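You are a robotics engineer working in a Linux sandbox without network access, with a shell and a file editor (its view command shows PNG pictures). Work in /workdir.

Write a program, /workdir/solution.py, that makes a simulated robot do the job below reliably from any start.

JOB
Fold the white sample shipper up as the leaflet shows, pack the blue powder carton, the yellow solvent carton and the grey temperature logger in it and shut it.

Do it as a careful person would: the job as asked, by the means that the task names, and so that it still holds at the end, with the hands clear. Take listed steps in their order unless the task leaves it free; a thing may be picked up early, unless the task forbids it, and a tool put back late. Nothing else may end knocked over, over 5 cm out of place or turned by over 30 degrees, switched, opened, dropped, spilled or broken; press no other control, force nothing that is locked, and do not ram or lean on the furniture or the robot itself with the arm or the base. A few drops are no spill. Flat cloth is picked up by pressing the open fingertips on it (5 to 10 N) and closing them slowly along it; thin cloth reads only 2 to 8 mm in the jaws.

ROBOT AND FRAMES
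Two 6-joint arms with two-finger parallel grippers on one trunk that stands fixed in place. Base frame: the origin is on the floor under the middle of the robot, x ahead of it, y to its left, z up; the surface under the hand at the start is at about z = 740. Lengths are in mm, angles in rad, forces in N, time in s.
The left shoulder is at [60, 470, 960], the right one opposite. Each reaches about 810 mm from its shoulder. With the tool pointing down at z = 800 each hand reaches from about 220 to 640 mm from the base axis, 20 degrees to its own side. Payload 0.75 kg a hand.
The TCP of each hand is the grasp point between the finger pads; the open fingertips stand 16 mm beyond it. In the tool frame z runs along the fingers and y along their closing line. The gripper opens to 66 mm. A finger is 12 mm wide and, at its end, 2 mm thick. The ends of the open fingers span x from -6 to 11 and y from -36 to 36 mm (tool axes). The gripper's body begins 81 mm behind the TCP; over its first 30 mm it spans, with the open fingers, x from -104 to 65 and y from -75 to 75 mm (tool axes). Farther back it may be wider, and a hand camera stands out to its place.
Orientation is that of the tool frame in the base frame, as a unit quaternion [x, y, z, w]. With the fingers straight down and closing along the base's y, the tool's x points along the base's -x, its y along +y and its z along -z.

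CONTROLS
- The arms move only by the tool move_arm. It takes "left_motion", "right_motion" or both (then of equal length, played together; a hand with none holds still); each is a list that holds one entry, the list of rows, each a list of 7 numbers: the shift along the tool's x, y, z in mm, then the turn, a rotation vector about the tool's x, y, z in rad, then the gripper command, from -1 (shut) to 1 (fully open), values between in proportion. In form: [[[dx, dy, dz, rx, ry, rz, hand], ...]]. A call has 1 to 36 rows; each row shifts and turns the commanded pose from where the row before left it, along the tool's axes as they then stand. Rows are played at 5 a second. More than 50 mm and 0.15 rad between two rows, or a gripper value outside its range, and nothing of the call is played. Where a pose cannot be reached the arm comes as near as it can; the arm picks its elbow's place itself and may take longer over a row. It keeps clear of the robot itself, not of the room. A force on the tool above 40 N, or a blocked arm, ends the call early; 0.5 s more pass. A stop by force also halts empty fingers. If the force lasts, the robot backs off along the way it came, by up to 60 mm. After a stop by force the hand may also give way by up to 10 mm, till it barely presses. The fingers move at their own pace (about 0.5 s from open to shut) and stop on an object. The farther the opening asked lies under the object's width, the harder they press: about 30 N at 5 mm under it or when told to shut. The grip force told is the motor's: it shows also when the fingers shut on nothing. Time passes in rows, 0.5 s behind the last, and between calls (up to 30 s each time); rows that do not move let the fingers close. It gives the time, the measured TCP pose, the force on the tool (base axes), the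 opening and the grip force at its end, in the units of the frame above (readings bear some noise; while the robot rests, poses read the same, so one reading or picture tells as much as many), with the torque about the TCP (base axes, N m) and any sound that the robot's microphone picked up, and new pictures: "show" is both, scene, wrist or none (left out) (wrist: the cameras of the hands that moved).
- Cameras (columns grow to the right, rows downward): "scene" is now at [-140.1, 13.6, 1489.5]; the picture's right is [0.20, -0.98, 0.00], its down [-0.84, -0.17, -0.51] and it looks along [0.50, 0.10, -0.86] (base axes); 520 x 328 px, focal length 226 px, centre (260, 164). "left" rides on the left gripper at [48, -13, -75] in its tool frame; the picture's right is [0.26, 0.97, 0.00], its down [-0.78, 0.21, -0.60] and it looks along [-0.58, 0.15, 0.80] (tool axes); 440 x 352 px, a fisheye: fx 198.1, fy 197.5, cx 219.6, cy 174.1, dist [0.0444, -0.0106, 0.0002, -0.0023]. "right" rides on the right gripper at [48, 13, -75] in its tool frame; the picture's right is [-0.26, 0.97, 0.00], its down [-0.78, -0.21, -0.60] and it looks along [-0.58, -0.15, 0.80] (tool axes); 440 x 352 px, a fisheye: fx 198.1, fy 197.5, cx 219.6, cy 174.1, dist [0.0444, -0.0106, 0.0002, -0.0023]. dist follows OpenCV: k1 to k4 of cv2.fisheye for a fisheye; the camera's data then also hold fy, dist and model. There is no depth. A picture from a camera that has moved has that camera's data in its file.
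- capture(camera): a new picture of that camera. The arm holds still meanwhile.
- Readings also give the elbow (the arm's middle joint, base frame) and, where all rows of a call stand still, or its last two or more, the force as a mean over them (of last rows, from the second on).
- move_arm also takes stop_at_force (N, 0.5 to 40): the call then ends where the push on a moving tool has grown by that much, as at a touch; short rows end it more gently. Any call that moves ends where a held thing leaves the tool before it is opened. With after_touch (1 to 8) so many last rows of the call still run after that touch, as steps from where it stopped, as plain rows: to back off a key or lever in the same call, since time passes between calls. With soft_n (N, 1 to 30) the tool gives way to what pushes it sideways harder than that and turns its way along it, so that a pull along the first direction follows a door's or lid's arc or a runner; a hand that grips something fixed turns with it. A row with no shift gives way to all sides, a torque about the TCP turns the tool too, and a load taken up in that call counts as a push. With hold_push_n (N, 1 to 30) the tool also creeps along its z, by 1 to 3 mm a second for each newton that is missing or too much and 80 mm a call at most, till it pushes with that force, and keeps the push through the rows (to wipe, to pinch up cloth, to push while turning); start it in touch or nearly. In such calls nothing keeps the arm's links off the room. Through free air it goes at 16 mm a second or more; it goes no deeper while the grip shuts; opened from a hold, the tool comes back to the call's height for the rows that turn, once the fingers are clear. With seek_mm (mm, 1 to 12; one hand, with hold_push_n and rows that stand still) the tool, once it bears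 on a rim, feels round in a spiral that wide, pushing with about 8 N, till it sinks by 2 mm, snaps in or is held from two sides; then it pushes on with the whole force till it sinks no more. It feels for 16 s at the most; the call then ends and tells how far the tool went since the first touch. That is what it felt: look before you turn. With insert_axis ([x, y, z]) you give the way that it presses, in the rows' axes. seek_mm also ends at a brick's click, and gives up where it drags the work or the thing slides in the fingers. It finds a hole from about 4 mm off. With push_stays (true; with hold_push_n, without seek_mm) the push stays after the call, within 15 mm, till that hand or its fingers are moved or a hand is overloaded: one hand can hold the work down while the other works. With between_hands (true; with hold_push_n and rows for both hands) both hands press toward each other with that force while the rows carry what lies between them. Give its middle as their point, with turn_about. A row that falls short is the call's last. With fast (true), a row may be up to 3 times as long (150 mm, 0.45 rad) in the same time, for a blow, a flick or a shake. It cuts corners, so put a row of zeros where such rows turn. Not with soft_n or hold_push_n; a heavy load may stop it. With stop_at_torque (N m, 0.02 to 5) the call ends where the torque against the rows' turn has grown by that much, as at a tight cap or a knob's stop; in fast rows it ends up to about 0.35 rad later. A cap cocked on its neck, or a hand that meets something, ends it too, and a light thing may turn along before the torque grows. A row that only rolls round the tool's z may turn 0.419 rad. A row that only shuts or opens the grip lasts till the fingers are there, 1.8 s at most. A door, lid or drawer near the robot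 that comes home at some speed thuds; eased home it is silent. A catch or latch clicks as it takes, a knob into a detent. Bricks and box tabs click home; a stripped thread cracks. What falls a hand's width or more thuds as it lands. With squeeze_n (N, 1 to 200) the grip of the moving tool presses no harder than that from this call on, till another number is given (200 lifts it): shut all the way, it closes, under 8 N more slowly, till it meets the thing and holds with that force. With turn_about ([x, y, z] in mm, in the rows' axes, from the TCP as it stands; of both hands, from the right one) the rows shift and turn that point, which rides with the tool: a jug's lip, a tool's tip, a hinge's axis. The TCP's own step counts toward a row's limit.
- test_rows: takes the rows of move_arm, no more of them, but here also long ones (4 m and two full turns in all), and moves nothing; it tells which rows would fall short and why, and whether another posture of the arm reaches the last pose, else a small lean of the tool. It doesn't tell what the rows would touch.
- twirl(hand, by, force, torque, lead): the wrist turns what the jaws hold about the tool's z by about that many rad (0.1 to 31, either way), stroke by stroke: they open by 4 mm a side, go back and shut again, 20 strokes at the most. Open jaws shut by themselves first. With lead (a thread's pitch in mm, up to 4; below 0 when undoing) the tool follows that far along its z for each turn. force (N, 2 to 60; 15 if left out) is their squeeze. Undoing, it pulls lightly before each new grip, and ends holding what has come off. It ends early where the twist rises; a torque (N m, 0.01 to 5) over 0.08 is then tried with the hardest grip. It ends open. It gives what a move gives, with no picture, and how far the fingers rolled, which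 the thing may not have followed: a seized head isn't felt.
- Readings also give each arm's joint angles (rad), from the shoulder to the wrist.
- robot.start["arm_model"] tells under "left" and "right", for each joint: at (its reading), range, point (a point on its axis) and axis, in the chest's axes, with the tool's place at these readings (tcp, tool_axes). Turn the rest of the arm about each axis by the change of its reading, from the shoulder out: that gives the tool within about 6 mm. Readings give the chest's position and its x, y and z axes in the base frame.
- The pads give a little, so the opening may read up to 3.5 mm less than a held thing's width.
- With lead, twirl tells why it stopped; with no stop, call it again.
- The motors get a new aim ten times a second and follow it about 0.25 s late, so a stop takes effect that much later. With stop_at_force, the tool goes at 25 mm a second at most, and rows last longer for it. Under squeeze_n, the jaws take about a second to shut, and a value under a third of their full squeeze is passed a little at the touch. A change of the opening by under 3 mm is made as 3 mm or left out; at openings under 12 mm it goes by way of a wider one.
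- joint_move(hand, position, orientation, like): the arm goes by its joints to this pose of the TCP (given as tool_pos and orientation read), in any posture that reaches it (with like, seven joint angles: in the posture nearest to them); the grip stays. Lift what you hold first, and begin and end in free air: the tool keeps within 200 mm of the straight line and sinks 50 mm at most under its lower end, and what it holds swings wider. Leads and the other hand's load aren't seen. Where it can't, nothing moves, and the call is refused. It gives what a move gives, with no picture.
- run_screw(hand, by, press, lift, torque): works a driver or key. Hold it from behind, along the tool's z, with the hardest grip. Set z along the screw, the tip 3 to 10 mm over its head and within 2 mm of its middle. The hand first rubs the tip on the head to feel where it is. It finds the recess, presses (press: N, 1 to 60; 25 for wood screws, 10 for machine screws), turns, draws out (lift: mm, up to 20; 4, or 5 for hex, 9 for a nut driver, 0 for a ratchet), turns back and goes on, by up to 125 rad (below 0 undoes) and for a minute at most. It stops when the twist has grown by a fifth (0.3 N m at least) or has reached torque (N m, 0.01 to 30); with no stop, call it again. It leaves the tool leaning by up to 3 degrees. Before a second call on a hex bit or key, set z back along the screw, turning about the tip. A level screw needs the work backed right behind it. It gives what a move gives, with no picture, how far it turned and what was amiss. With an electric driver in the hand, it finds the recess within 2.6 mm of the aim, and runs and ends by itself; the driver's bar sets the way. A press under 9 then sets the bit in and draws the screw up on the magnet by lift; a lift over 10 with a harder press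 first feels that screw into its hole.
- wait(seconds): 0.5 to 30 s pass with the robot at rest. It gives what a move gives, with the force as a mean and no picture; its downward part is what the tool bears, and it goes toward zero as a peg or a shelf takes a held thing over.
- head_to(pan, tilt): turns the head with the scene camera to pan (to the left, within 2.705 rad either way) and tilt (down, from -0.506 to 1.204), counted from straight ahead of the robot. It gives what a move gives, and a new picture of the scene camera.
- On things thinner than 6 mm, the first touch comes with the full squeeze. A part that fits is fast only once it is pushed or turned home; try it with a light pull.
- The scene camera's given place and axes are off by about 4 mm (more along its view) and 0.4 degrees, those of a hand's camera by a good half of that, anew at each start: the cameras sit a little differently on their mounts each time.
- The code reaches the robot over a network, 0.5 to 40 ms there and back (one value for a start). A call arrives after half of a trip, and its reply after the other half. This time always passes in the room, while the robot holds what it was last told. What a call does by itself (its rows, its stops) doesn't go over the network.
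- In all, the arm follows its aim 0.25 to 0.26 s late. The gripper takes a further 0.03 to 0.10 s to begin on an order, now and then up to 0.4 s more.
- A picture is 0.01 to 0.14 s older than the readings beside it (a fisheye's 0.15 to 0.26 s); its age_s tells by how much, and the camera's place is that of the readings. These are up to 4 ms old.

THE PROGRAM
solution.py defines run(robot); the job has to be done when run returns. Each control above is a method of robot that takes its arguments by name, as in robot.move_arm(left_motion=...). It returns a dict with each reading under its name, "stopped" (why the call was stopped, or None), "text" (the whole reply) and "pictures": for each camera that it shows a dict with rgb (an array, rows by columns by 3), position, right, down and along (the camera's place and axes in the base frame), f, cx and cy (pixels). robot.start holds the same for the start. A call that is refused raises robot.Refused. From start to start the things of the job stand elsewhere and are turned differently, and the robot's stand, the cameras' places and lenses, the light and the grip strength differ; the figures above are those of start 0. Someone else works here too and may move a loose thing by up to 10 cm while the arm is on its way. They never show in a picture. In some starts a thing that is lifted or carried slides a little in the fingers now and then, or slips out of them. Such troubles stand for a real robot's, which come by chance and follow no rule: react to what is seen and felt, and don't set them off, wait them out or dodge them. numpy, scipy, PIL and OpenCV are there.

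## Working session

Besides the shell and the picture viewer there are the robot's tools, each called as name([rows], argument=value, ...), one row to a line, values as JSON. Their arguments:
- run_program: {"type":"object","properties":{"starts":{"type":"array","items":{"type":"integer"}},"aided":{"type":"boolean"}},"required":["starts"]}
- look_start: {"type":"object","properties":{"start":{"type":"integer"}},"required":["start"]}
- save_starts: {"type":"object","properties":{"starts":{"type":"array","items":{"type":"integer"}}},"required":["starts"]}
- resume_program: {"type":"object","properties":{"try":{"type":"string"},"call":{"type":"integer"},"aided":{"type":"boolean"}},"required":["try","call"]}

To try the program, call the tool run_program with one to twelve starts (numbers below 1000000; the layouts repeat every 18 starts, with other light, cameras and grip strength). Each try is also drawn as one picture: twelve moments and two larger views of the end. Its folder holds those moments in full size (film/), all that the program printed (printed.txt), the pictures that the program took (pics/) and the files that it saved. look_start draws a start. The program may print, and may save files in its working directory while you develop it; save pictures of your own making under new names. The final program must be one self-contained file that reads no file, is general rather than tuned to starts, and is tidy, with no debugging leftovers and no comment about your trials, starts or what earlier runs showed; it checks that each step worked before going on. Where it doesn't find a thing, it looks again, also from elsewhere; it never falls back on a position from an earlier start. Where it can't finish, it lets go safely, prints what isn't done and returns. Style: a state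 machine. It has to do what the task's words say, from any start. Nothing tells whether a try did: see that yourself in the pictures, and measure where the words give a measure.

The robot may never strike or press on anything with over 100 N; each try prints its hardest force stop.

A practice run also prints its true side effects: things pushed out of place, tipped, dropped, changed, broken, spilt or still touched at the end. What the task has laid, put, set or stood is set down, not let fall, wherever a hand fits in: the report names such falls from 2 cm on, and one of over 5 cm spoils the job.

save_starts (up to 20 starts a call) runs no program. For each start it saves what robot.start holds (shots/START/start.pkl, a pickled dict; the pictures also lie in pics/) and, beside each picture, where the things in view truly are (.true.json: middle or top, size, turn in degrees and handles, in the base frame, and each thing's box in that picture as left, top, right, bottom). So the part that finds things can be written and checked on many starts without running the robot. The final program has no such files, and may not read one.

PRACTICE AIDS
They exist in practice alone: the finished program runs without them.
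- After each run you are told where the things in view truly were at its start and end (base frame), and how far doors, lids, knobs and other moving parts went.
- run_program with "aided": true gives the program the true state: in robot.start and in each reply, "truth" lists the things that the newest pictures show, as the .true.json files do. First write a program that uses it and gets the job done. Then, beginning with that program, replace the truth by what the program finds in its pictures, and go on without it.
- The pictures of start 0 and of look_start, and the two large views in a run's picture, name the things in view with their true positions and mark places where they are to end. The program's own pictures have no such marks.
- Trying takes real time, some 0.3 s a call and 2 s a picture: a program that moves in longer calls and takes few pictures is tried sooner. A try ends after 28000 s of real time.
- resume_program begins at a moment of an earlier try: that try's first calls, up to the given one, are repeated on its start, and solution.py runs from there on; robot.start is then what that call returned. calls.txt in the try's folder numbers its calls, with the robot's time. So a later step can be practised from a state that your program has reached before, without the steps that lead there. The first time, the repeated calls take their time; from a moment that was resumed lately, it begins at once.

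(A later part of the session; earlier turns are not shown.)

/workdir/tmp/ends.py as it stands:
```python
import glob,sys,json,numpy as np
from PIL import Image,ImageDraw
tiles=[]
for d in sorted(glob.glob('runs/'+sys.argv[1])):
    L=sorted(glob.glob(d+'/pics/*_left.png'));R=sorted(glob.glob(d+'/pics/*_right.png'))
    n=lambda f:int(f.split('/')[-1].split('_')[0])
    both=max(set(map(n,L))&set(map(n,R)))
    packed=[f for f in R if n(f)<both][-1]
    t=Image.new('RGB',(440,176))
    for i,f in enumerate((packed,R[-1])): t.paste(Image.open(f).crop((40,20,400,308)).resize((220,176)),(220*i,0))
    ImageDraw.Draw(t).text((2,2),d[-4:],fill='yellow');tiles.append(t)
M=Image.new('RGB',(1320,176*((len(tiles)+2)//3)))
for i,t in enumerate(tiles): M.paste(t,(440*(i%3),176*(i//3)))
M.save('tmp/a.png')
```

View /workdir/tmp/a.png

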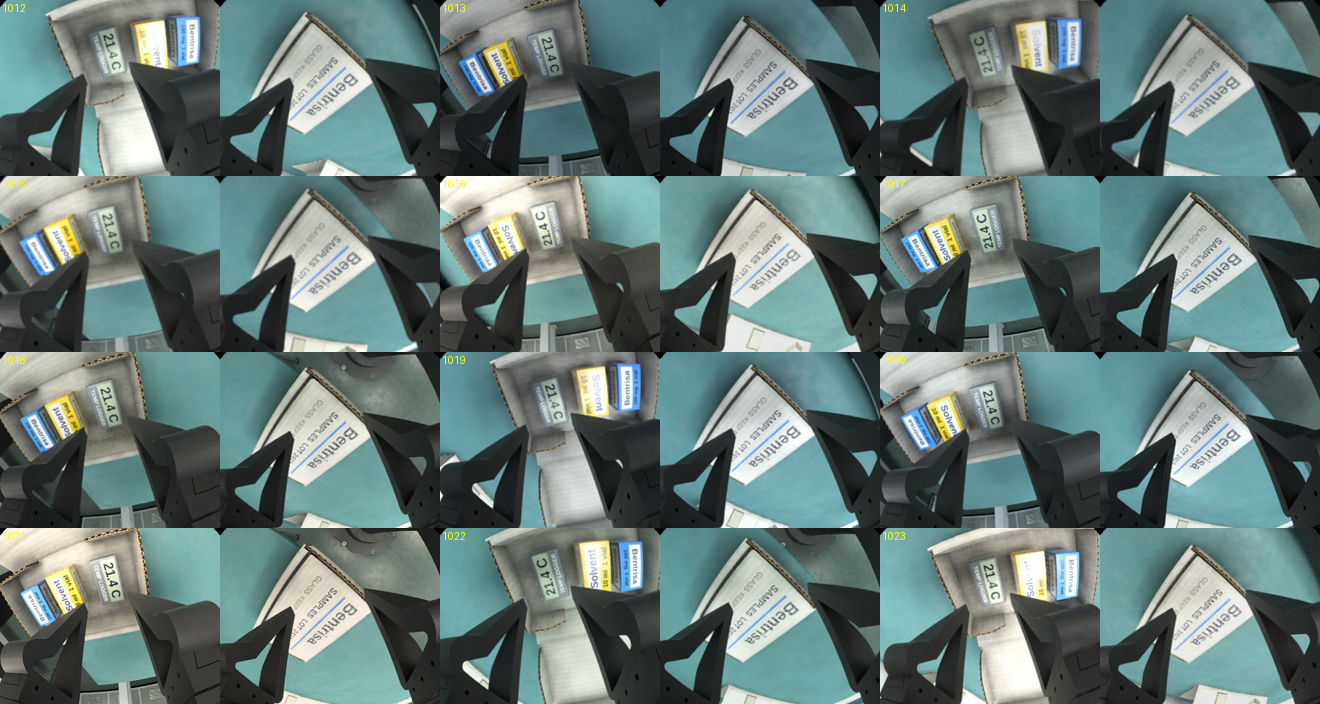

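run_program(starts=[1024,1025,1026,1027,1028,1029,52018,52019,52020,52021,52022,52023])

```text
start 1024: the program ran to its end; ended at 834 s after 251 calls; force stops 0; side effects: none; picture: runs/088_start1024/film.png
truly, at the start (base frame, mm): white sample shipper middle [462.0, 234.0, 741.0], turned -13.0 degrees; blue powder carton middle [467.0, -94.0, 755.0], turned -137.0 degrees; white sample shipper inside top [462.0, 236.0, 743.0], turned -13.0 degrees; yellow solvent carton middle [532.0, 30.0, 755.0], turned 5.0 degrees; grey temperature logger middle [465.0, -191.0, 749.0], turned 162.0 degrees; white sample shipper left front ear middle [338.0, 178.0, 741.0], turned to -0.0 degrees (shut 90.0, open 0.0); white sample shipper inner wall middle [432.0, 108.0, 741.0], turned to 0.0 degrees (shut 90.0, open 0.0); white sample shipper left side middle [356.0, 259.0, 741.0], turned to 0.0 degrees (shut 90.0, open 0.0); white sample shipper front wall middle [443.0, 156.0, 741.0], turned to -0.0 degrees (shut 90.0, open 0.0); white sample shipper wall top middle [438.0, 131.0, 741.0], turned to -0.0 degrees (shut 90.0, open 0.0); white sample shipper left back ear middle [375.0, 337.0, 741.0], turned to 0.0 degrees (shut 90.0, open 0.0); white sample shipper back wall middle [480.0, 313.0, 741.0], turned to -0.0 degrees (shut 90.0, open 0.0); white sample shipper right front ear middle [548.0, 129.0, 741.0], turned to -0.0 degrees (shut 90.0, open 0.0); white sample shipper left lid wing middle [403.0, 411.0, 741.0], turned to 0.0 degrees (shut 90.0, open 0.0); white sample shipper right side middle [567.0, 210.0, 741.0], turned to 0.0 degrees (shut 90.0, open 0.0); white sample shipper lid middle [497.0, 386.0, 741.0], turned to -0.0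 degrees (shut 90.0, open 0.0)
truly, at the end (base frame, mm): white sample shipper inside top [388.0, -33.0, 743.0], turned -1.0 degrees; white sample shipper wall top middle [387.0, -91.0, 784.0], turned to 90.8 degrees (shut 90.0, open 0.0); white sample shipper front wall middle [386.0, -94.0, 763.0], turned to 89.3 degrees (shut 90.0, open 0.0); white sample shipper inner wall middle [387.0, -87.0, 763.0], turned to 88.3 degrees (shut 90.0, open 0.0); white sample shipper lid flap middle [387.0, -83.0, 766.0], turned to 85.9 degrees (shut 90.0, open 0.0)
truly, parts that move: white sample shipper left front ear turns from 90 (shut) to 0 (open) degrees: -0 at the start, -37.7 to 150.8 on the way, 89.6 at the end; white sample shipper inner wall turns from 90 (shut) to 0 (open) degrees: 0 at the start, 0 to 109.1 on the way, 88.3 at the end; white sample shipper left side turns from 90 (shut) to 0 (open) degrees: 0 at the start, 0 to 148.8 on the way, 89.8 at the end; white sample shipper front wall turns from 90 (shut) to 0 (open) degrees: -0 at the start, -2 to 90 on the way, 89.3 at the end; white sample shipper wall top turns from 90 (shut) to 0 (open) degrees: -0 at the start, -0.5 to 97.9 on the way, 90.8 at the end; white sample shipper left back ear turns from 90 (shut) to 0 (open) degrees: 0 at the start, -37.6 to 150.1 on the way, 89.3 at the end; white sample shipper back wall turns from 90 (shut) to 0 (open) degrees: -0 at the start, -2.3 to 90.6 on the way, 87.1 at the end; white sample shipper right front ear turns from 90 (shut) to 0 (open) degrees: -0 at the start, -33.5 to 150.1 on the way, 89.6 at the end
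Setback while moving the items out of the way: the logger is not where it was.
The shipper is folded, packed and shut.

start 1025: the program ran to its end; ended at 803 s after 243 calls; force stops 0; side effects: none; picture: runs/088_start1025/film.png
truly, at the start (base frame, mm): white sample shipper middle [320.0, 231.0, 741.0], turned -84.0 degrees; blue powder carton middle [241.0, -142.0, 755.0], turned 34.0 degrees; white sample shipper inside top [322.0, 231.0, 743.0], turned -84.0 degrees; yellow solvent carton middle [456.0, -21.0, 755.0], turned 104.0 degrees; grey temperature logger middle [318.0, 14.0, 749.0], turned -83.0 degrees; white sample shipper left back ear middle [388.0, 347.0, 741.0], turned to 0.0 degrees (shut 90.0, open 0.0); white sample shipper left lid wing middle [468.0, 345.0, 741.0], turned to 0.0 degrees (shut 90.0, open 0.0); white sample shipper back wall middle [400.0, 239.0, 741.0], turned to -0.0 degrees (shut 90.0, open 0.0); white sample shipper lid middle [475.0, 248.0, 741.0], turned to -0.0 degrees (shut 90.0, open 0.0); white sample shipper left side middle [308.0, 338.0, 741.0], turned to 0.0 degrees (shut 90.0, open 0.0); white sample shipper lid flap middle [546.0, 255.0, 741.0], turned to 0.0 degrees (shut 90.0, open 0.0); white sample shipper right side middle [332.0, 123.0, 741.0], turned to 0.0 degrees (shut 90.0, open 0.0); white sample shipper right back ear middle [411.0, 132.0, 741.0], turned to 0.0 degrees (shut 90.0, open 0.0); white sample shipper left front ear middle [226.0, 329.0, 741.0], turned to -0.0 degrees (shut 90.0, open 0.0); white sample shipper right front ear middle [249.0, 115.0, 741.0], turned to -0.0 degrees (shut 90.0, open 0.0); white sample shipper right lid wing middle [488.0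, 151.0, 741.0], turned to 0.0 degrees (shut 90.0, open 0.0)
truly, at the end (base frame, mm): white sample shipper inside top [382.0, -34.0, 743.0], turned -1.0 degrees; white sample shipper wall top middle [382.0, -92.0, 785.0], turned to 86.6 degrees (shut 90.0, open 0.0); white sample shipper front wall middle [382.0, -95.0, 763.0], turned to 89.3 degrees (shut 90.0, open 0.0); white sample shipper inner wall middle [382.0, -88.0, 764.0], turned to 92.4 degrees (shut 90.0, open 0.0); white sample shipper lid flap middle [382.0, -84.0, 766.0], turned to 85.9 degrees (shut 90.0, open 0.0)
truly, parts that move: white sample shipper left back ear turns from 90 (shut) to 0 (open) degrees: 0 at the start, -28.9 to 149.9 on the way, 89.3 at the end; white sample shipper left lid wing turns from 90 (shut) to 0 (open) degrees: 0 at the start, 0 to 150.2 on the way, 87.9 at the end; white sample shipper back wall turns from 90 (shut) to 0 (open) degrees: -0 at the start, -2.5 to 90.6 on the way, 87.1 at the end; white sample shipper lid turns from 90 (shut) to 0 (open) degrees: -0 at the start, -0.4 to 93.6 on the way, 93.6 at the end; white sample shipper left side turns from 90 (shut) to 0 (open) degrees: 0 at the start, 0 to 146.9 on the way, 89.3 at the end; white sample shipper lid flap turns from 90 (shut) to 0 (open) degrees: 0 at the start, -13.7 to 113.2 on the way, 85.9 at the end; white sample shipper right side turns from 90 (shut) to 0 (open) degrees: 0 at the start, 0 to 145.1 on the way, 89.3 at the end; white sample shipper right back ear turns from 90 (shut) to 0 (open) degrees: 0 at the start, -25 to 150.6 on the way, 89.3 at the end
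Setback while packing the items: the logger is not between the fingers.
The shipper is folded, packed and shut.

start 1026: the program ran to its end; ended at 817 s after 252 calls; force stops 1, the hardest at 40 N; side effects: none; picture: runs/088_start1026/film.png
truly, at the start (base frame, mm): white sample shipper middle [362.0, 279.0, 741.0], turned 6.0 degrees; blue powder carton middle [318.0, -79.0, 755.0], turned 115.0 degrees; white sample shipper inside top [362.0, 281.0, 743.0], turned 6.0 degrees; yellow solvent carton middle [312.0, 22.0, 755.0], turned 53.0 degrees; grey temperature logger middle [233.0, -63.0, 749.0], turned 54.0 degrees; white sample shipper back wall middle [354.0, 359.0, 741.0], turned to -0.0 degrees (shut 90.0, open 0.0); white sample shipper right side middle [470.0, 289.0, 741.0], turned to 0.0 degrees (shut 90.0, open 0.0); white sample shipper inner wall middle [375.0, 149.0, 741.0], turned to 0.0 degrees (shut 90.0, open 0.0); white sample shipper front wall middle [370.0, 199.0, 741.0], turned to -0.0 degrees (shut 90.0, open 0.0); white sample shipper right back ear middle [462.0, 369.0, 741.0], turned to 0.0 degrees (shut 90.0, open 0.0); white sample shipper left front ear middle [263.0, 186.0, 741.0], turned to -0.0 degrees (shut 90.0, open 0.0); white sample shipper wall top middle [372.0, 174.0, 741.0], turned to -0.0 degrees (shut 90.0, open 0.0); white sample shipper left side middle [254.0, 268.0, 741.0], turned to 0.0 degrees (shut 90.0, open 0.0); white sample shipper right front ear middle [477.0, 207.0, 741.0], turned to -0.0 degrees (shut 90.0, open 0.0); white sample shipper lid middle [347.0, 434.0, 741.0], turned to -0.0 degrees (shut 90.0, open 0.0); white sample shipper left back ear middle [247.0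, 348.0, 741.0], turned to 0.0 degrees (shut 90.0, open 0.0)
truly, at the end (base frame, mm): white sample shipper inside top [378.0, -40.0, 743.0], turned -1.0 degrees; white sample shipper wall top middle [378.0, -97.0, 784.0], turned to 91.0 degrees (shut 90.0, open 0.0); white sample shipper front wall middle [378.0, -101.0, 763.0], turned to 89.3 degrees (shut 90.0, open 0.0); white sample shipper inner wall middle [378.0, -93.0, 763.0], turned to 88.0 degrees (shut 90.0, open 0.0); white sample shipper lid flap middle [378.0, -89.0, 764.0], turned to 84.8 degrees (shut 90.0, open 0.0)
truly, parts that move: white sample shipper back wall turns from 90 (shut) to 0 (open) degrees: -0 at the start, -3.5 to 90.6 on the way, 87.2 at the end; white sample shipper right side turns from 90 (shut) to 0 (open) degrees: 0 at the start, 0 to 149.6 on the way, 89.8 at the end; white sample shipper inner wall turns from 90 (shut) to 0 (open) degrees: 0 at the start, 0 to 110.1 on the way, 88 at the end; white sample shipper front wall turns from 90 (shut) to 0 (open) degrees: -0 at the start, -1.1 to 90.4 on the way, 89.3 at the end; white sample shipper right back ear turns from 90 (shut) to 0 (open) degrees: 0 at the start, -40.9 to 150.3 on the way, 89.3 at the end; white sample shipper left front ear turns from 90 (shut) to 0 (open) degrees: -0 at the start, -28.4 to 150.3 on the way, 89.6 at the end; white sample shipper wall top turns from 90 (shut) to 0 (open) degrees: -0 at the start, -0.6 to 97.8 on the way, 91 at the end; white sample shipper left side turns from 90 (shut) to 0 (open) degrees: 0 at the start, 0 to 146.7 on the way, 89.7 at the end
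Setback while bringing the blank between the hands: a move ended early: stopped in row 3 (left hand): the force on the tool passed its limit at 40 N (the readings are from after the stop); the commanded pose is now the measured one.
The shipper is folded, packed and shut.

start 1027: the program ran to its end; ended at 849 s after 256 calls; force stops 0; side effects: none; picture: runs/088_start1027/film.png
truly, at the start (base frame, mm): white sample shipper middle [424.0, 244.0, 741.0], turned 60.0 degrees; blue powder carton middle [278.0, -93.0, 755.0], turned 45.0 degrees; white sample shipper inside top [422.0, 244.0, 743.0], turned 60.0 degrees; yellow solvent carton middle [319.0, 62.0, 755.0], turned 129.0 degrees; grey temperature logger middle [497.0, -55.0, 749.0], turned 10.0 degrees; white sample shipper left front ear middle [441.0, 109.0, 741.0], turned to -0.0 degrees (shut 90.0, open 0.0); white sample shipper left side middle [369.0, 150.0, 741.0], turned to 0.0 degrees (shut 90.0, open 0.0); white sample shipper back wall middle [354.0, 284.0, 741.0], turned to -0.0 degrees (shut 90.0, open 0.0); white sample shipper left back ear middle [300.0, 191.0, 741.0], turned to 0.0 degrees (shut 90.0, open 0.0); white sample shipper lid middle [289.0, 322.0, 741.0], turned to -0.0 degrees (shut 90.0, open 0.0); white sample shipper left lid wing middle [237.0, 239.0, 741.0], turned to 0.0 degrees (shut 90.0, open 0.0); white sample shipper front wall middle [493.0, 203.0, 741.0], turned to -0.0 degrees (shut 90.0, open 0.0); white sample shipper right back ear middle [409.0, 377.0, 741.0], turned to 0.0 degrees (shut 90.0, open 0.0); white sample shipper right side middle [478.0, 337.0, 741.0], turned to 0.0 degrees (shut 90.0, open 0.0); white sample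 shipper lid flap middle [227.0, 358.0, 741.0], turned to 0.0 degrees (shut 90.0, open 0.0); white sample shipper wall top middle [515.0, 190.0, 741.0], turned to -0.0 degrees (shut 90.0, open 0.0)
truly, at the end (base frame, mm): white sample shipper inside top [382.0, -29.0, 743.0], turned 0.0 degrees; white sample shipper wall top middle [382.0, -86.0, 785.0], turned to 89.1 degrees (shut 90.0, open 0.0); shipper leaflet middle [678.0, 379.0, 873.0], turned -80.0 degrees; white sample shipper front wall middle [383.0, -90.0, 763.0], turned to 89.3 degrees (shut 90.0, open 0.0); white sample shipper inner wall middle [382.0, -82.0, 763.0], turned to 89.9 degrees (shut 90.0, open 0.0)
truly, parts that move: white sample shipper left front ear turns from 90 (shut) to 0 (open) degrees: -0 at the start, -35.7 to 149 on the way, 89.6 at the end; white sample shipper left side turns from 90 (shut) to 0 (open) degrees: 0 at the start, 0 to 148.3 on the way, 89.6 at the end; white sample shipper back wall turns from 90 (shut) to 0 (open) degrees: -0 at the start, -2.6 to 90.6 on the way, 87.2 at the end; white sample shipper left back ear turns from 90 (shut) to 0 (open) degrees: 0 at the start, -35.6 to 149.5 on the way, 89.3 at the end; white sample shipper lid turns from 90 (shut) to 0 (open) degrees: -0 at the start, -0.6 to 94.7 on the way, 94.7 at the end; white sample shipper left lid wing turns from 90 (shut) to 0 (open) degrees: 0 at the start, 0 to 150.2 on the way, 87.9 at the end; white sample shipper front wall turns from 90 (shut) to 0 (open) degrees: -0 at the start, -4 to 90.4 on the way, 89.3 at the end; white sample shipper right back ear turns from 90 (shut) to 0 (open) degrees: 0 at the start, -47.6 to 151.7 on the way, 89.4 at the end
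The shipper is folded, packed and shut.

start 1028: the program ran to its end; ended at 748 s after 225 calls; force stops 0; side effects: none; picture: runs/088_start1028/film.png
truly, at the start (base frame, mm): white sample shipper middle [431.0, 125.0, 741.0], turned -23.0 degrees; blue powder carton middle [351.0, -355.0, 755.0], turned -36.0 degrees; white sample shipper inside top [432.0, 127.0, 743.0], turned -23.0 degrees; yellow solvent carton middle [403.0, -133.0, 755.0], turned 165.0 degrees; grey temperature logger middle [309.0, -78.0, 749.0], turned -129.0 degrees; white sample shipper left front ear middle [300.0, 91.0, 741.0], turned to -0.0 degrees (shut 90.0, open 0.0); white sample shipper left side middle [332.0, 167.0, 741.0], turned to 0.0 degrees (shut 90.0, open 0.0); white sample shipper front wall middle [400.0, 51.0, 741.0], turned to -0.0 degrees (shut 90.0, open 0.0); white sample shipper wall top middle [390.0, 28.0, 741.0], turned to -0.0 degrees (shut 90.0, open 0.0); white sample shipper inner wall middle [381.0, 5.0, 741.0], turned to 0.0 degrees (shut 90.0, open 0.0); white sample shipper left back ear middle [363.0, 241.0, 741.0], turned to 0.0 degrees (shut 90.0, open 0.0); white sample shipper back wall middle [463.0, 200.0, 741.0], turned to -0.0 degrees (shut 90.0, open 0.0); white sample shipper right front ear middle [499.0, 7.0, 741.0], turned to -0.0 degrees (shut 90.0, open 0.0); white sample shipper right side middle [531.0, 83.0, 741.0], turned to 0.0 degrees (shut 90.0, open 0.0); white sample shipper left lid wing middle [403.0, 310.0, 741.0], turned to 0.0 degrees (shut 90.0, open 0.0); white sample shipper lid middle [492.0, 269.0, 741.0], turned to -0.0 degrees (shut 90.0, open 0.0)
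truly, at the end (base frame, mm): white sample shipper inside top [388.0, -32.0, 743.0], turned 0.0 degrees; white sample shipper wall top middle [388.0, -90.0, 785.0], turned to 89.3 degrees (shut 90.0, open 0.0); white sample shipper front wall middle [388.0, -93.0, 763.0], turned to 89.3 degrees (shut 90.0, open 0.0); white sample shipper inner wall middle [388.0, -86.0, 763.0], turned to 89.8 degrees (shut 90.0, open 0.0); white sample shipper lid flap middle [388.0, -81.0, 766.0], turned to 85.7 degrees (shut 90.0, open 0.0)
truly, parts that move: white sample shipper left front ear turns from 90 (shut) to 0 (open) degrees: -0 at the start, -30.4 to 150.4 on the way, 89.5 at the end; white sample shipper left side turns from 90 (shut) to 0 (open) degrees: 0 at the start, 0 to 147.1 on the way, 89.4 at the end; white sample shipper front wall turns from 90 (shut) to 0 (open) degrees: -0 at the start, -1.8 to 90.4 on the way, 89.3 at the end; white sample shipper wall top turns from 90 (shut) to 0 (open) degrees: -0 at the start, -0.6 to 98.2 on the way, 89.3 at the end; white sample shipper inner wall turns from 90 (shut) to 0 (open) degrees: 0 at the start, 0 to 109.4 on the way, 89.8 at the end; white sample shipper left back ear turns from 90 (shut) to 0 (open) degrees: 0 at the start, -30.3 to 148.9 on the way, 89.3 at the end; white sample shipper back wall turns from 90 (shut) to 0 (open) degrees: -0 at the start, -2.3 to 90.6 on the way, 87.1 at the end; white sample shipper right front ear turns from 90 (shut) to 0 (open) degrees: -0 at the start, -29.1 to 150.1 on the way, 89.6 at the end
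The shipper is folded, packed and shut.

start 1029: the program ran to its end; ended at 845 s after 260 calls; force stops 0; side effects: none; picture: runs/088_start1029/film.png
truly, at the start (base frame, mm): white sample shipper middle [472.0, 174.0, 741.0], turned 70.0 degrees; blue powder carton middle [359.0, -209.0, 755.0], turned 82.0 degrees; white sample shipper inside top [470.0, 175.0, 743.0], turned 70.0 degrees; yellow solvent carton middle [327.0, -8.0, 755.0], turned -170.0 degrees; grey temperature logger middle [524.0, -60.0, 749.0], turned -137.0 degrees; white sample shipper lid middle [325.0, 227.0, 741.0], turned to -0.0 degrees (shut 90.0, open 0.0); white sample shipper back wall middle [396.0, 201.0, 741.0], turned to -0.0 degrees (shut 90.0, open 0.0); white sample shipper right lid wing middle [355.0, 320.0, 741.0], turned to 0.0 degrees (shut 90.0, open 0.0); white sample shipper lid flap middle [258.0, 251.0, 741.0], turned to 0.0 degrees (shut 90.0, open 0.0); white sample shipper left lid wing middle [289.0, 136.0, 741.0], turned to 0.0 degrees (shut 90.0, open 0.0); white sample shipper right back ear middle [433.0, 303.0, 741.0], turned to 0.0 degrees (shut 90.0, open 0.0); white sample shipper left back ear middle [360.0, 100.0, 741.0], turned to 0.0 degrees (shut 90.0, open 0.0); white sample shipper right side middle [508.0, 276.0, 741.0], turned to 0.0 degrees (shut 90.0, open 0.0); white sample shipper left side middle [436.0, 72.0, 741.0], turned to 0.0 degrees (shut 90.0, open 0.0); white sample shipper front wall middle [548.0, 147.0, 741.0], turned to -0.0 degrees (shut 90.0, open 0.0); white sample shipper wall top middle [571.0, 139.0, 741.0], turned to -0.0 degrees (shut 90.0, open 0.0)
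truly, at the end (base frame, mm): white sample shipper inside top [385.0, -32.0, 743.0], turned 0.0 degrees; white sample shipper wall top middle [385.0, -90.0, 785.0], turned to 86.6 degrees (shut 90.0, open 0.0); white sample shipper front wall middle [385.0, -93.0, 763.0], turned to 89.3 degrees (shut 90.0, open 0.0); white sample shipper inner wall middle [385.0, -86.0, 764.0], turned to 92.5 degrees (shut 90.0, open 0.0); white sample shipper lid flap middle [385.0, -82.0, 764.0], turned to 85.0 degrees (shut 90.0, open 0.0)
truly, parts that move: white sample shipper lid turns from 90 (shut) to 0 (open) degrees: -0 at the start, -0.4 to 94.5 on the way, 94.5 at the end; white sample shipper back wall turns from 90 (shut) to 0 (open) degrees: -0 at the start, -4 to 90.6 on the way, 87.1 at the end; white sample shipper right lid wing turns from 90 (shut) to 0 (open) degrees: 0 at the start, 0 to 151.1 on the way, 88.1 at the end; white sample shipper lid flap turns from 90 (shut) to 0 (open) degrees: 0 at the start, -16.6 to 113.1 on the way, 85 at the end; white sample shipper left lid wing turns from 90 (shut) to 0 (open) degrees: 0 at the start, 0 to 150.2 on the way, 88.1 at the end; white sample shipper right back ear turns from 90 (shut) to 0 (open) degrees: 0 at the start, -37 to 150.5 on the way, 89.3 at the end; white sample shipper left back ear turns from 90 (shut) to 0 (open) degrees: 0 at the start, -27.9 to 150.3 on the way, 89.3 at the end; white sample shipper right side turns from 90 (shut) to 0 (open) degrees: 0 at the start, 0 to 148.7 on the way, 90 at the end
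Setback while packing the items: the yellow carton is not between the fingers.
The shipper is folded, packed and shut.

start 52018: the program ran to its end; ended at 835 s after 251 calls; force stops 0; side effects: none; picture: runs/088_start52018/film.png
truly, at the start (base frame, mm): white sample shipper middle [462.0, 234.0, 741.0], turned -13.0 degrees; blue powder carton middle [467.0, -94.0, 755.0], turned -137.0 degrees; white sample shipper inside top [462.0, 236.0, 743.0], turned -13.0 degrees; yellow solvent carton middle [532.0, 30.0, 755.0], turned 5.0 degrees; grey temperature logger middle [465.0, -191.0, 749.0], turned 162.0 degrees; white sample shipper left side middle [356.0, 259.0, 741.0], turned to 0.0 degrees (shut 90.0, open 0.0); white sample shipper left front ear middle [338.0, 178.0, 741.0], turned to -0.0 degrees (shut 90.0, open 0.0); white sample shipper left back ear middle [375.0, 337.0, 741.0], turned to 0.0 degrees (shut 90.0, open 0.0); white sample shipper inner wall middle [432.0, 108.0, 741.0], turned to 0.0 degrees (shut 90.0, open 0.0); white sample shipper front wall middle [443.0, 156.0, 741.0], turned to -0.0 degrees (shut 90.0, open 0.0); white sample shipper wall top middle [438.0, 131.0, 741.0], turned to -0.0 degrees (shut 90.0, open 0.0); white sample shipper back wall middle [480.0, 313.0, 741.0], turned to -0.0 degrees (shut 90.0, open 0.0); white sample shipper left lid wing middle [403.0, 411.0, 741.0], turned to 0.0 degrees (shut 90.0, open 0.0); white sample shipper lid middle [497.0, 386.0, 741.0], turned to -0.0 degrees (shut 90.0, open 0.0); white sample shipper right side middle [567.0, 210.0, 741.0], turned to 0.0 degrees (shut 90.0, open 0.0); white sample shipper right front ear middle [548.0, 129.0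, 741.0], turned to -0.0 degrees (shut 90.0, open 0.0)
truly, at the end (base frame, mm): white sample shipper inside top [393.0, -33.0, 743.0], turned -2.0 degrees; white sample shipper wall top middle [391.0, -91.0, 785.0], turned to 88.9 degrees (shut 90.0, open 0.0); white sample shipper front wall middle [391.0, -94.0, 763.0], turned to 89.3 degrees (shut 90.0, open 0.0); white sample shipper inner wall middle [391.0, -87.0, 763.0], turned to 90.2 degrees (shut 90.0, open 0.0); white sample shipper lid flap middle [391.0, -83.0, 766.0], turned to 85.8 degrees (shut 90.0, open 0.0)
truly, parts that move: white sample shipper left side turns from 90 (shut) to 0 (open) degrees: 0 at the start, 0 to 146.7 on the way, 89.2 at the end; white sample shipper left front ear turns from 90 (shut) to 0 (open) degrees: -0 at the start, -28.3 to 150.4 on the way, 89.5 at the end; white sample shipper left back ear turns from 90 (shut) to 0 (open) degrees: 0 at the start, -28.3 to 150.2 on the way, 89.3 at the end; white sample shipper inner wall turns from 90 (shut) to 0 (open) degrees: 0 at the start, 0 to 110.3 on the way, 90.2 at the end; white sample shipper front wall turns from 90 (shut) to 0 (open) degrees: -0 at the start, -2.8 to 90.4 on the way, 89.3 at the end; white sample shipper wall top turns from 90 (shut) to 0 (open) degrees: -0 at the start, -0.6 to 98.1 on the way, 88.9 at the end; white sample shipper back wall turns from 90 (shut) to 0 (open) degrees: -0 at the start, -2.2 to 90.6 on the way, 87.1 at the end; white sample shipper left lid wing turns from 90 (shut) to 0 (open) degrees: 0 at the start, 0 to 150 on the way, 88 at the end
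The shipper is folded, packed and shut.

start 52019: the program ran to its end; ended at 784 s after 237 calls; force stops 0; side effects: none; picture: runs/088_start52019/film.png
truly, at the start (base frame, mm): white sample shipper middle [320.0, 231.0, 741.0], turned -84.0 degrees; blue powder carton middle [241.0, -142.0, 755.0], turned 34.0 degrees; white sample shipper inside top [322.0, 231.0, 743.0], turned -84.0 degrees; yellow solvent carton middle [456.0, -21.0, 755.0], turned 104.0 degrees; grey temperature logger middle [318.0, 14.0, 749.0], turned -83.0 degrees; white sample shipper back wall middle [400.0, 240.0, 741.0], turned to -0.0 degrees (shut 90.0, open 0.0); white sample shipper left back ear middle [388.0, 347.0, 741.0], turned to 0.0 degrees (shut 90.0, open 0.0); white sample shipper left side middle [308.0, 338.0, 741.0], turned to 0.0 degrees (shut 90.0, open 0.0); white sample shipper lid middle [475.0, 248.0, 741.0], turned to -0.0 degrees (shut 90.0, open 0.0); white sample shipper left lid wing middle [468.0, 345.0, 741.0], turned to 0.0 degrees (shut 90.0, open 0.0); white sample shipper front wall middle [240.0, 222.0, 741.0], turned to -0.0 degrees (shut 90.0, open 0.0); white sample shipper left front ear middle [226.0, 329.0, 741.0], turned to -0.0 degrees (shut 90.0, open 0.0); white sample shipper right back ear middle [411.0, 132.0, 741.0], turned to 0.0 degrees (shut 90.0, open 0.0); white sample shipper right side middle [332.0, 123.0, 741.0], turned to 0.0 degrees (shut 90.0, open 0.0); white sample shipper wall top middle [215.0, 220.0, 741.0], turned to -0.0 degrees (shut 90.0, open 0.0); white sample shipper right lid wing middle [488.0, 151.0, 741.0], turned to 0.0 degrees (shut 90.0, open 0.0)
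truly, at the end (base frame, mm): white sample shipper inside top [376.0, -34.0, 743.0], turned 0.0 degrees; white sample shipper wall top middle [375.0, -91.0, 785.0], turned to 87.7 degrees (shut 90.0, open 0.0); white sample shipper front wall middle [375.0, -95.0, 763.0], turned to 89.3 degrees (shut 90.0, open 0.0); white sample shipper inner wall middle [375.0, -88.0, 764.0], turned to 91.3 degrees (shut 90.0, open 0.0); white sample shipper lid flap middle [375.0, -83.0, 765.0], turned to 85.6 degrees (shut 90.0, open 0.0)
truly, parts that move: white sample shipper back wall turns from 90 (shut) to 0 (open) degrees: -0 at the start, -3.8 to 90.6 on the way, 87.1 at the end; white sample shipper left back ear turns from 90 (shut) to 0 (open) degrees: 0 at the start, -32.4 to 150.4 on the way, 89.4 at the end; white sample shipper left side turns from 90 (shut) to 0 (open) degrees: 0 at the start, 0 to 147.6 on the way, 89.3 at the end; white sample shipper lid turns from 90 (shut) to 0 (open) degrees: -0 at the start, -0.2 to 93.9 on the way, 93.9 at the end; white sample shipper left lid wing turns from 90 (shut) to 0 (open) degrees: 0 at the start, 0 to 150.9 on the way, 87.9 at the end; white sample shipper front wall turns from 90 (shut) to 0 (open) degrees: -0 at the start, -1.2 to 90 on the way, 89.3 at the end; white sample shipper left front ear turns from 90 (shut) to 0 (open) degrees: -0 at the start, -32.5 to 149.9 on the way, 89.5 at the end; white sample shipper right back ear turns from 90 (shut) to 0 (open) degrees: 0 at the start, -26.9 to 150.6 on the way, 89.4 at the end
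Setback while moving the items out of the way: the blue carton is not between the fingers.
The shipper is folded, packed and shut.

start 52020: the program ran to its end; ended at 862 s after 265 calls; force stops 0; side effects: none; picture: runs/088_start52020/film.png
truly, at the start (base frame, mm): white sample shipper middle [362.0, 279.0, 741.0], turned 6.0 degrees; blue powder carton middle [318.0, -79.0, 755.0], turned 115.0 degrees; white sample shipper inside top [362.0, 281.0, 743.0], turned 6.0 degrees; yellow solvent carton middle [312.0, 22.0, 755.0], turned 53.0 degrees; grey temperature logger middle [233.0, -63.0, 749.0], turned 54.0 degrees; white sample shipper right lid wing middle [444.0, 446.0, 741.0], turned to 0.0 degrees (shut 90.0, open 0.0); white sample shipper right back ear middle [462.0, 369.0, 741.0], turned to 0.0 degrees (shut 90.0, open 0.0); white sample shipper back wall middle [354.0, 359.0, 741.0], turned to -0.0 degrees (shut 90.0, open 0.0); white sample shipper lid middle [347.0, 434.0, 741.0], turned to -0.0 degrees (shut 90.0, open 0.0); white sample shipper right side middle [470.0, 289.0, 741.0], turned to 0.0 degrees (shut 90.0, open 0.0); white sample shipper lid flap middle [340.0, 505.0, 741.0], turned to 0.0 degrees (shut 90.0, open 0.0); white sample shipper left lid wing middle [249.0, 428.0, 741.0], turned to 0.0 degrees (shut 90.0, open 0.0); white sample shipper left back ear middle [247.0, 348.0, 741.0], turned to 0.0 degrees (shut 90.0, open 0.0); white sample shipper right front ear middle [477.0, 207.0, 741.0], turned to -0.0 degrees (shut 90.0, open 0.0); white sample shipper front wall middle [370.0, 199.0, 741.0], turned to -0.0 degrees (shut 90.0, open 0.0); white sample shipper left side middle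 [254.0, 268.0, 741.0], turned to 0.0 degrees (shut 90.0, open 0.0)
truly, at the end (base frame, mm): white sample shipper inside top [391.0, -38.0, 743.0], turned -1.0 degrees; white sample shipper wall top middle [390.0, -96.0, 785.0], turned to 87.5 degrees (shut 90.0, open 0.0); white sample shipper front wall middle [390.0, -99.0, 763.0], turned to 89.3 degrees (shut 90.0, open 0.0); white sample shipper inner wall middle [390.0, -92.0, 764.0], turned to 91.6 degrees (shut 90.0, open 0.0); white sample shipper lid flap middle [390.0, -88.0, 765.0], turned to 85.5 degrees (shut 90.0, open 0.0)
truly, parts that move: white sample shipper right lid wing turns from 90 (shut) to 0 (open) degrees: 0 at the start, -0.3 to 151.5 on the way, 88.2 at the end; white sample shipper right back ear turns from 90 (shut) to 0 (open) degrees: 0 at the start, -33 to 150.9 on the way, 89.4 at the end; white sample shipper back wall turns from 90 (shut) to 0 (open) degrees: -0 at the start, -1.3 to 90.6 on the way, 87.1 at the end; white sample shipper lid turns from 90 (shut) to 0 (open) degrees: -0 at the start, -0.5 to 94 on the way, 94 at the end; white sample shipper right side turns from 90 (shut) to 0 (open) degrees: 0 at the start, 0 to 147.7 on the way, 89.3 at the end; white sample shipper lid flap turns from 90 (shut) to 0 (open) degrees: 0 at the start, -16.5 to 102 on the way, 85.5 at the end; white sample shipper left lid wing turns from 90 (shut) to 0 (open) degrees: 0 at the start, 0 to 150.2 on the way, 87.6 at the end; white sample shipper left back ear turns from 90 (shut) to 0 (open) degrees: 0 at the start, -24.7 to 150.8 on the way, 89.4 at the end
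Setback while moving the items out of the way: the logger is not between the fingers.
The shipper is folded, packed and shut.

start 52021: the program ran to its end; ended at 895 s after 267 calls; force stops 0; side effects: none; picture: runs/088_start52021/film.png
truly, at the start (base frame, mm): white sample shipper middle [424.0, 244.0, 741.0], turned 60.0 degrees; blue powder carton middle [278.0, -93.0, 755.0], turned 45.0 degrees; white sample shipper inside top [422.0, 244.0, 743.0], turned 60.0 degrees; yellow solvent carton middle [319.0, 62.0, 755.0], turned 129.0 degrees; grey temperature logger middle [497.0, -55.0, 749.0], turned 10.0 degrees; white sample shipper right back ear middle [409.0, 377.0, 741.0], turned to 0.0 degrees (shut 90.0, open 0.0); white sample shipper right side middle [478.0, 337.0, 741.0], turned to 0.0 degrees (shut 90.0, open 0.0); white sample shipper right lid wing middle [335.0, 408.0, 741.0], turned to 0.0 degrees (shut 90.0, open 0.0); shipper leaflet middle [678.0, 379.0, 873.0], turned -80.0 degrees; white sample shipper back wall middle [354.0, 284.0, 741.0], turned to -0.0 degrees (shut 90.0, open 0.0); white sample shipper right front ear middle [550.0, 295.0, 741.0], turned to -0.0 degrees (shut 90.0, open 0.0); white sample shipper lid middle [289.0, 322.0, 741.0], turned to -0.0 degrees (shut 90.0, open 0.0); white sample shipper left front ear middle [441.0, 109.0, 741.0], turned to -0.0 degrees (shut 90.0, open 0.0); white sample shipper left side middle [369.0, 150.0, 741.0], turned to 0.0 degrees (shut 90.0, open 0.0); white sample shipper front wall middle [493.0, 203.0, 741.0], turned to -0.0 degrees (shut 90.0, open 0.0); white sample shipper wall top middle [515.0, 190.0, 741.0], turned to -0.0 degrees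 (shut 90.0, open 0.0)
truly, at the end (base frame, mm): white sample shipper inside top [381.0, -31.0, 743.0], turned 0.0 degrees; white sample shipper wall top middle [381.0, -89.0, 785.0], turned to 82.9 degrees (shut 90.0, open 0.0); shipper leaflet middle [678.0, 379.0, 873.0], turned -80.0 degrees; white sample shipper front wall middle [381.0, -92.0, 763.0], turned to 89.3 degrees (shut 90.0, open 0.0); white sample shipper inner wall middle [381.0, -85.0, 764.0], turned to 96.1 degrees (shut 90.0, open 0.0); white sample shipper lid flap middle [381.0, -81.0, 765.0], turned to 85.3 degrees (shut 90.0, open 0.0)
truly, parts that move: white sample shipper right back ear turns from 90 (shut) to 0 (open) degrees: 0 at the start, -29.4 to 147.2 on the way, 89.3 at the end; white sample shipper right side turns from 90 (shut) to 0 (open) degrees: 0 at the start, 0 to 147 on the way, 89.5 at the end; white sample shipper right lid wing turns from 90 (shut) to 0 (open) degrees: 0 at the start, -0.5 to 149.9 on the way, 87.8 at the end; white sample shipper back wall turns from 90 (shut) to 0 (open) degrees: -0 at the start, -1.8 to 90.6 on the way, 87.1 at the end; white sample shipper right front ear turns from 90 (shut) to 0 (open) degrees: -0 at the start, -29.5 to 149.7 on the way, 89.5 at the end; white sample shipper lid turns from 90 (shut) to 0 (open) degrees: -0 at the start, -0.5 to 94.2 on the way, 94.2 at the end; white sample shipper left front ear turns from 90 (shut) to 0 (open) degrees: -0 at the start, -42.3 to 150.9 on the way, 89.6 at the end; white sample shipper left side turns from 90 (shut) to 0 (open) degrees: 0 at the start, 0 to 149.9 on the way, 89.5 at the end
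Setback while packing the items: the blue carton is not where it was.
The shipper is folded, packed and shut.

start 52022: the program ran to its end; ended at 774 s after 240 calls; force stops 0; side effects: none; picture: runs/088_start52022/film.png
truly, at the start (base frame, mm): white sample shipper middle [431.0, 125.0, 741.0], turned -23.0 degrees; blue powder carton middle [351.0, -355.0, 755.0], turned -36.0 degrees; white sample shipper inside top [432.0, 127.0, 743.0], turned -23.0 degrees; yellow solvent carton middle [403.0, -133.0, 755.0], turned 165.0 degrees; grey temperature logger middle [309.0, -78.0, 749.0], turned -129.0 degrees; white sample shipper left front ear middle [300.0, 91.0, 741.0], turned to -0.0 degrees (shut 90.0, open 0.0); white sample shipper left side middle [332.0, 167.0, 741.0], turned to 0.0 degrees (shut 90.0, open 0.0); white sample shipper wall top middle [390.0, 28.0, 741.0], turned to -0.0 degrees (shut 90.0, open 0.0); white sample shipper front wall middle [400.0, 51.0, 741.0], turned to -0.0 degrees (shut 90.0, open 0.0); white sample shipper inner wall middle [381.0, 6.0, 741.0], turned to 0.0 degrees (shut 90.0, open 0.0); white sample shipper left back ear middle [363.0, 241.0, 741.0], turned to 0.0 degrees (shut 90.0, open 0.0); white sample shipper back wall middle [463.0, 200.0, 741.0], turned to -0.0 degrees (shut 90.0, open 0.0); white sample shipper right front ear middle [499.0, 7.0, 741.0], turned to -0.0 degrees (shut 90.0, open 0.0); white sample shipper right side middle [531.0, 83.0, 741.0], turned to 0.0 degrees (shut 90.0, open 0.0); white sample shipper left lid wing middle [403.0, 310.0, 741.0], turned to 0.0 degrees (shut 90.0, open 0.0); white sample shipper lid middle [492.0, 269.0, 741.0],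 turned to -0.0 degrees (shut 90.0, open 0.0)
truly, at the end (base frame, mm): white sample shipper inside top [384.0, -31.0, 743.0], turned -1.0 degrees; white sample shipper wall top middle [383.0, -89.0, 785.0], turned to 87.2 degrees (shut 90.0, open 0.0); white sample shipper front wall middle [383.0, -92.0, 763.0], turned to 89.3 degrees (shut 90.0, open 0.0); white sample shipper inner wall middle [383.0, -85.0, 764.0], turned to 91.8 degrees (shut 90.0, open 0.0); white sample shipper lid flap middle [383.0, -81.0, 765.0], turned to 85.2 degrees (shut 90.0, open 0.0)
truly, parts that move: white sample shipper left front ear turns from 90 (shut) to 0 (open) degrees: -0 at the start, -43.6 to 150.9 on the way, 89.6 at the end; white sample shipper left side turns from 90 (shut) to 0 (open) degrees: 0 at the start, 0 to 150.3 on the way, 90 at the end; white sample shipper wall top turns from 90 (shut) to 0 (open) degrees: -0 at the start, -0.6 to 98.1 on the way, 87.2 at the end; white sample shipper front wall turns from 90 (shut) to 0 (open) degrees: -0 at the start, -2.3 to 90.5 on the way, 89.3 at the end; white sample shipper inner wall turns from 90 (shut) to 0 (open) degrees: 0 at the start, 0 to 109.9 on the way, 91.8 at the end; white sample shipper left back ear turns from 90 (shut) to 0 (open) degrees: 0 at the start, -43.5 to 150.6 on the way, 89.3 at the end; white sample shipper back wall turns from 90 (shut) to 0 (open) degrees: -0 at the start, -3.4 to 90.6 on the way, 87.1 at the end; white sample shipper right front ear turns from 90 (shut) to 0 (open) degrees: -0 at the start, -23.9 to 149.9 on the way, 89.6 at the end
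The shipper is folded, packed and shut.

start 52023: the program ran to its end; ended at 800 s after 242 calls; force stops 0; side effects: none; picture: runs/088_start52023/film.png
truly, at the start (base frame, mm): white sample shipper middle [472.0, 174.0, 741.0], turned 70.0 degrees; blue powder carton middle [359.0, -209.0, 755.0], turned 82.0 degrees; white sample shipper inside top [470.0, 175.0, 743.0], turned 70.0 degrees; yellow solvent carton middle [327.0, -8.0, 755.0], turned -170.0 degrees; grey temperature logger middle [524.0, -60.0, 749.0], turned -137.0 degrees; white sample shipper back wall middle [396.0, 201.0, 741.0], turned to -0.0 degrees (shut 90.0, open 0.0); white sample shipper right back ear middle [433.0, 303.0, 741.0], turned to 0.0 degrees (shut 90.0, open 0.0); white sample shipper right side middle [508.0, 276.0, 741.0], turned to 0.0 degrees (shut 90.0, open 0.0); white sample shipper lid middle [325.0, 227.0, 741.0], turned to -0.0 degrees (shut 90.0, open 0.0); white sample shipper right lid wing middle [355.0, 320.0, 741.0], turned to 0.0 degrees (shut 90.0, open 0.0); white sample shipper front wall middle [548.0, 147.0, 741.0], turned to -0.0 degrees (shut 90.0, open 0.0); white sample shipper right front ear middle [586.0, 248.0, 741.0], turned to -0.0 degrees (shut 90.0, open 0.0); white sample shipper left back ear middle [360.0, 100.0, 741.0], turned to 0.0 degrees (shut 90.0, open 0.0); white sample shipper left side middle [436.0, 72.0, 741.0], turned to 0.0 degrees (shut 90.0, open 0.0); white sample shipper wall top middle [572.0, 139.0, 741.0], turned to -0.0 degrees (shut 90.0, open 0.0); white sample shipper left lid wing middle [289.0, 136.0, 741.0], turned to 0.0 degrees (shut 90.0, open 0.0)
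truly, at the end (base frame, mm): white sample shipper inside top [380.0, -32.0, 743.0], turned 0.0 degrees; white sample shipper wall top middle [380.0, -89.0, 785.0], turned to 90.0 degrees (shut 90.0, open 0.0); white sample shipper front wall middle [380.0, -93.0, 763.0], turned to 89.3 degrees (shut 90.0, open 0.0); white sample shipper inner wall middle [380.0, -86.0, 763.0], turned to 89.0 degrees (shut 90.0, open 0.0); white sample shipper lid flap middle [380.0, -81.0, 766.0], turned to 85.7 degrees (shut 90.0, open 0.0)
truly, parts that move: white sample shipper back wall turns from 90 (shut) to 0 (open) degrees: -0 at the start, -3 to 90.6 on the way, 87.1 at the end; white sample shipper right back ear turns from 90 (shut) to 0 (open) degrees: 0 at the start, -31 to 150.9 on the way, 89.3 at the end; white sample shipper right side turns from 90 (shut) to 0 (open) degrees: 0 at the start, 0 to 147.3 on the way, 89.3 at the end; white sample shipper lid turns from 90 (shut) to 0 (open) degrees: -0 at the start, -2.3 to 93.8 on the way, 93.8 at the end; white sample shipper right lid wing turns from 90 (shut) to 0 (open) degrees: 0 at the start, 0 to 150 on the way, 88.2 at the end; white sample shipper front wall turns from 90 (shut) to 0 (open) degrees: -0 at the start, -1.1 to 90.4 on the way, 89.3 at the end; white sample shipper right front ear turns from 90 (shut) to 0 (open) degrees: -0 at the start, -31.1 to 150.5 on the way, 89.6 at the end; white sample shipper left back ear turns from 90 (shut) to 0 (open) degrees: 0 at the start, -32.6 to 150.7 on the way, 89.3 at the end
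The shipper is folded, packed and shut.
```

```bash
cd /workdir; python3 tmp/ends.py '088*'; cmp solution.py runs/088_start1024/solution.py && echo same; grep -n -i "open(\|pickle\|truth\|OPT\|start [0-9]\|trial\b\|debug\|TODO\|import " solution.py; grep -n "#" solution.py | grep -v "# ----" | cut -c1-150; head -24 solution.py; python3 -m pyflakes solution.py 2>&1 | head; grep -h "Setback" runs/08[78]*/printed.txt | cut -c1-105 | sort | uniq -c; grep -l "Setback" runs/08[78]*/printed.txt | wc -l
```

```text
same
6:import collections
7:import contextlib
8:import copy
9:import enum
10:import functools
11:import itertools
13:import cv2
14:import numpy as np
15:from scipy.spatial import ConvexHull
16:from scipy.spatial.transform import Rotation
1004:    def play(self, *paths, show='none', **options):
1018:            reply = self.call('move_arm', show='none' if rows else show, **options, **part)
1092:        _, matched, against, self.box = max(trials, key=lambda trial: trial[0])
1164:        home, obstacles, options = bearing(shoulder(arm.side) - middle), self.obstacles(arm), []
1174:                options.append((distance, q, pose))
1175:        options = [option for option in options if option[0] <= options[min(len(options) - 1, 30)][0]]
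1176:        chosen = options[:1]
1177:        while len(chosen) < min(count, len(options)):
1178:            chosen.append(max(options, key=lambda option: min(
1179:                np.linalg.norm((option[1] - other[1]) * [3, 2, 2, 1, 1, 0.5]) for other in chosen)))
1180:        return [pose for _, _, pose in sorted(chosen, key=lambda option: option[1][5])]
168:# panel: its parent, a point on its crease, the way it points when flat, its outline when flat
1670:# the right hand parks the items at its end of the table; the left hand passes on those that only it can take
1674:# how far off, and how far turned, the shipper is searched for
1676:# the blank follows only this share of the fingertips' turn, and only after so many degrees
1678:# the longest turn of one stroke while the blank is flat, and once its sides stand
1680:# x, y and yaw of the shipper at which both hands reach what a step needs
1687:# the items' places along the tray, in the order of packing
1698:# guesses at the hinges that a step may have left at any angle when it went wrong
"""Fold the sample shipper, pack the two cartons and the logger in it and shut it.

Lengths are in mm, angles in degrees and forces in N. The box frame has its origin under the
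middle of the shipper's base, x along the long side and y toward the lid.
"""
import collections
import contextlib
import copy
import enum
import functools
import itertools

import cv2
import numpy as np
from scipy.spatial import ConvexHull
from scipy.spatial.transform import Rotation

TABLE = 740.0
CARD = 2.9
UP = np.array([0.0, 0.0, 1.0])
RAD = np.pi / 180


# ---------------------------------------------------------------------------- geometry
python3.13: No module named pyflakes
      1 Setback while bringing the blank between the hands: a move ended early: stopped in row 10 (left hand): th
      1 Setback while bringing the blank between the hands: a move ended early: stopped in row 3 (left hand): the
      1 Setback while moving the items out of the way: the blue carton is not between the fingers.
      1 Setback while moving the items out of the way: the logger is not between the fingers.
      2 Setback while moving the items out of the way: the logger is not where it was.
      1 Setback while packing the items: the blue carton is not where it was.
      2 Setback while packing the items: the logger is not between the fingers.
      1 Setback while packing the items: the yellow carton is not between the fingers.
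      1 Setback while raising the front wall: something has left the fingers.
      1 Setback while raising the front wall: the inner wall is not folded against the front wall.
11
```

View /workdir/tmp/a.png

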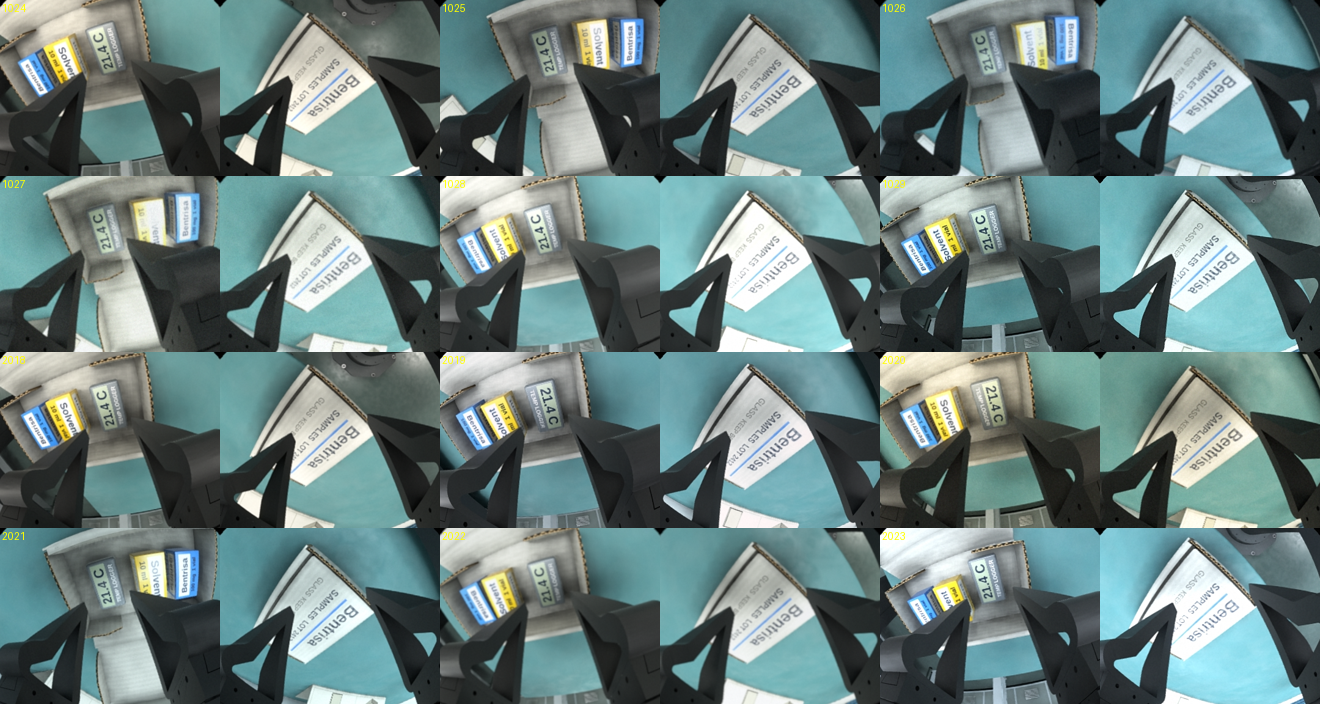

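```bash
cd /workdir && for d in $(ls -d runs/00[0-3]_*); do echo $d $(wc -l < $d/solution.py) lines, $(wc -l < $d/calls.txt) calls; done; head -20 runs/001_*/solution.py | cut -c1-140; grep -c "folded, packed and shut" runs/083*/printed.txt | tr '\n' ' '
```

```text
runs/002_start0 44 lines, 43 calls
runs/003_start2 51 lines, 37 calls
runs/083_start1000/printed.txt:1 runs/083_start1001/printed.txt:1 runs/083_start1002/printed.txt:1 runs/083_start1003/printed.txt:1 runs/083_start1004/printed.txt:1 runs/083_start1005/printed.txt:0 runs/083_start1006/printed.txt:1 runs/083_start1007/printed.txt:1 runs/083_start1008/printed.txt:1 runs/083_start1009/printed.txt:1 runs/083_start1010/printed.txt:1 runs/083_start1011/printed.txt:1 head: cannot open 'runs/001_*/solution.py' for reading: No such file or directory
```

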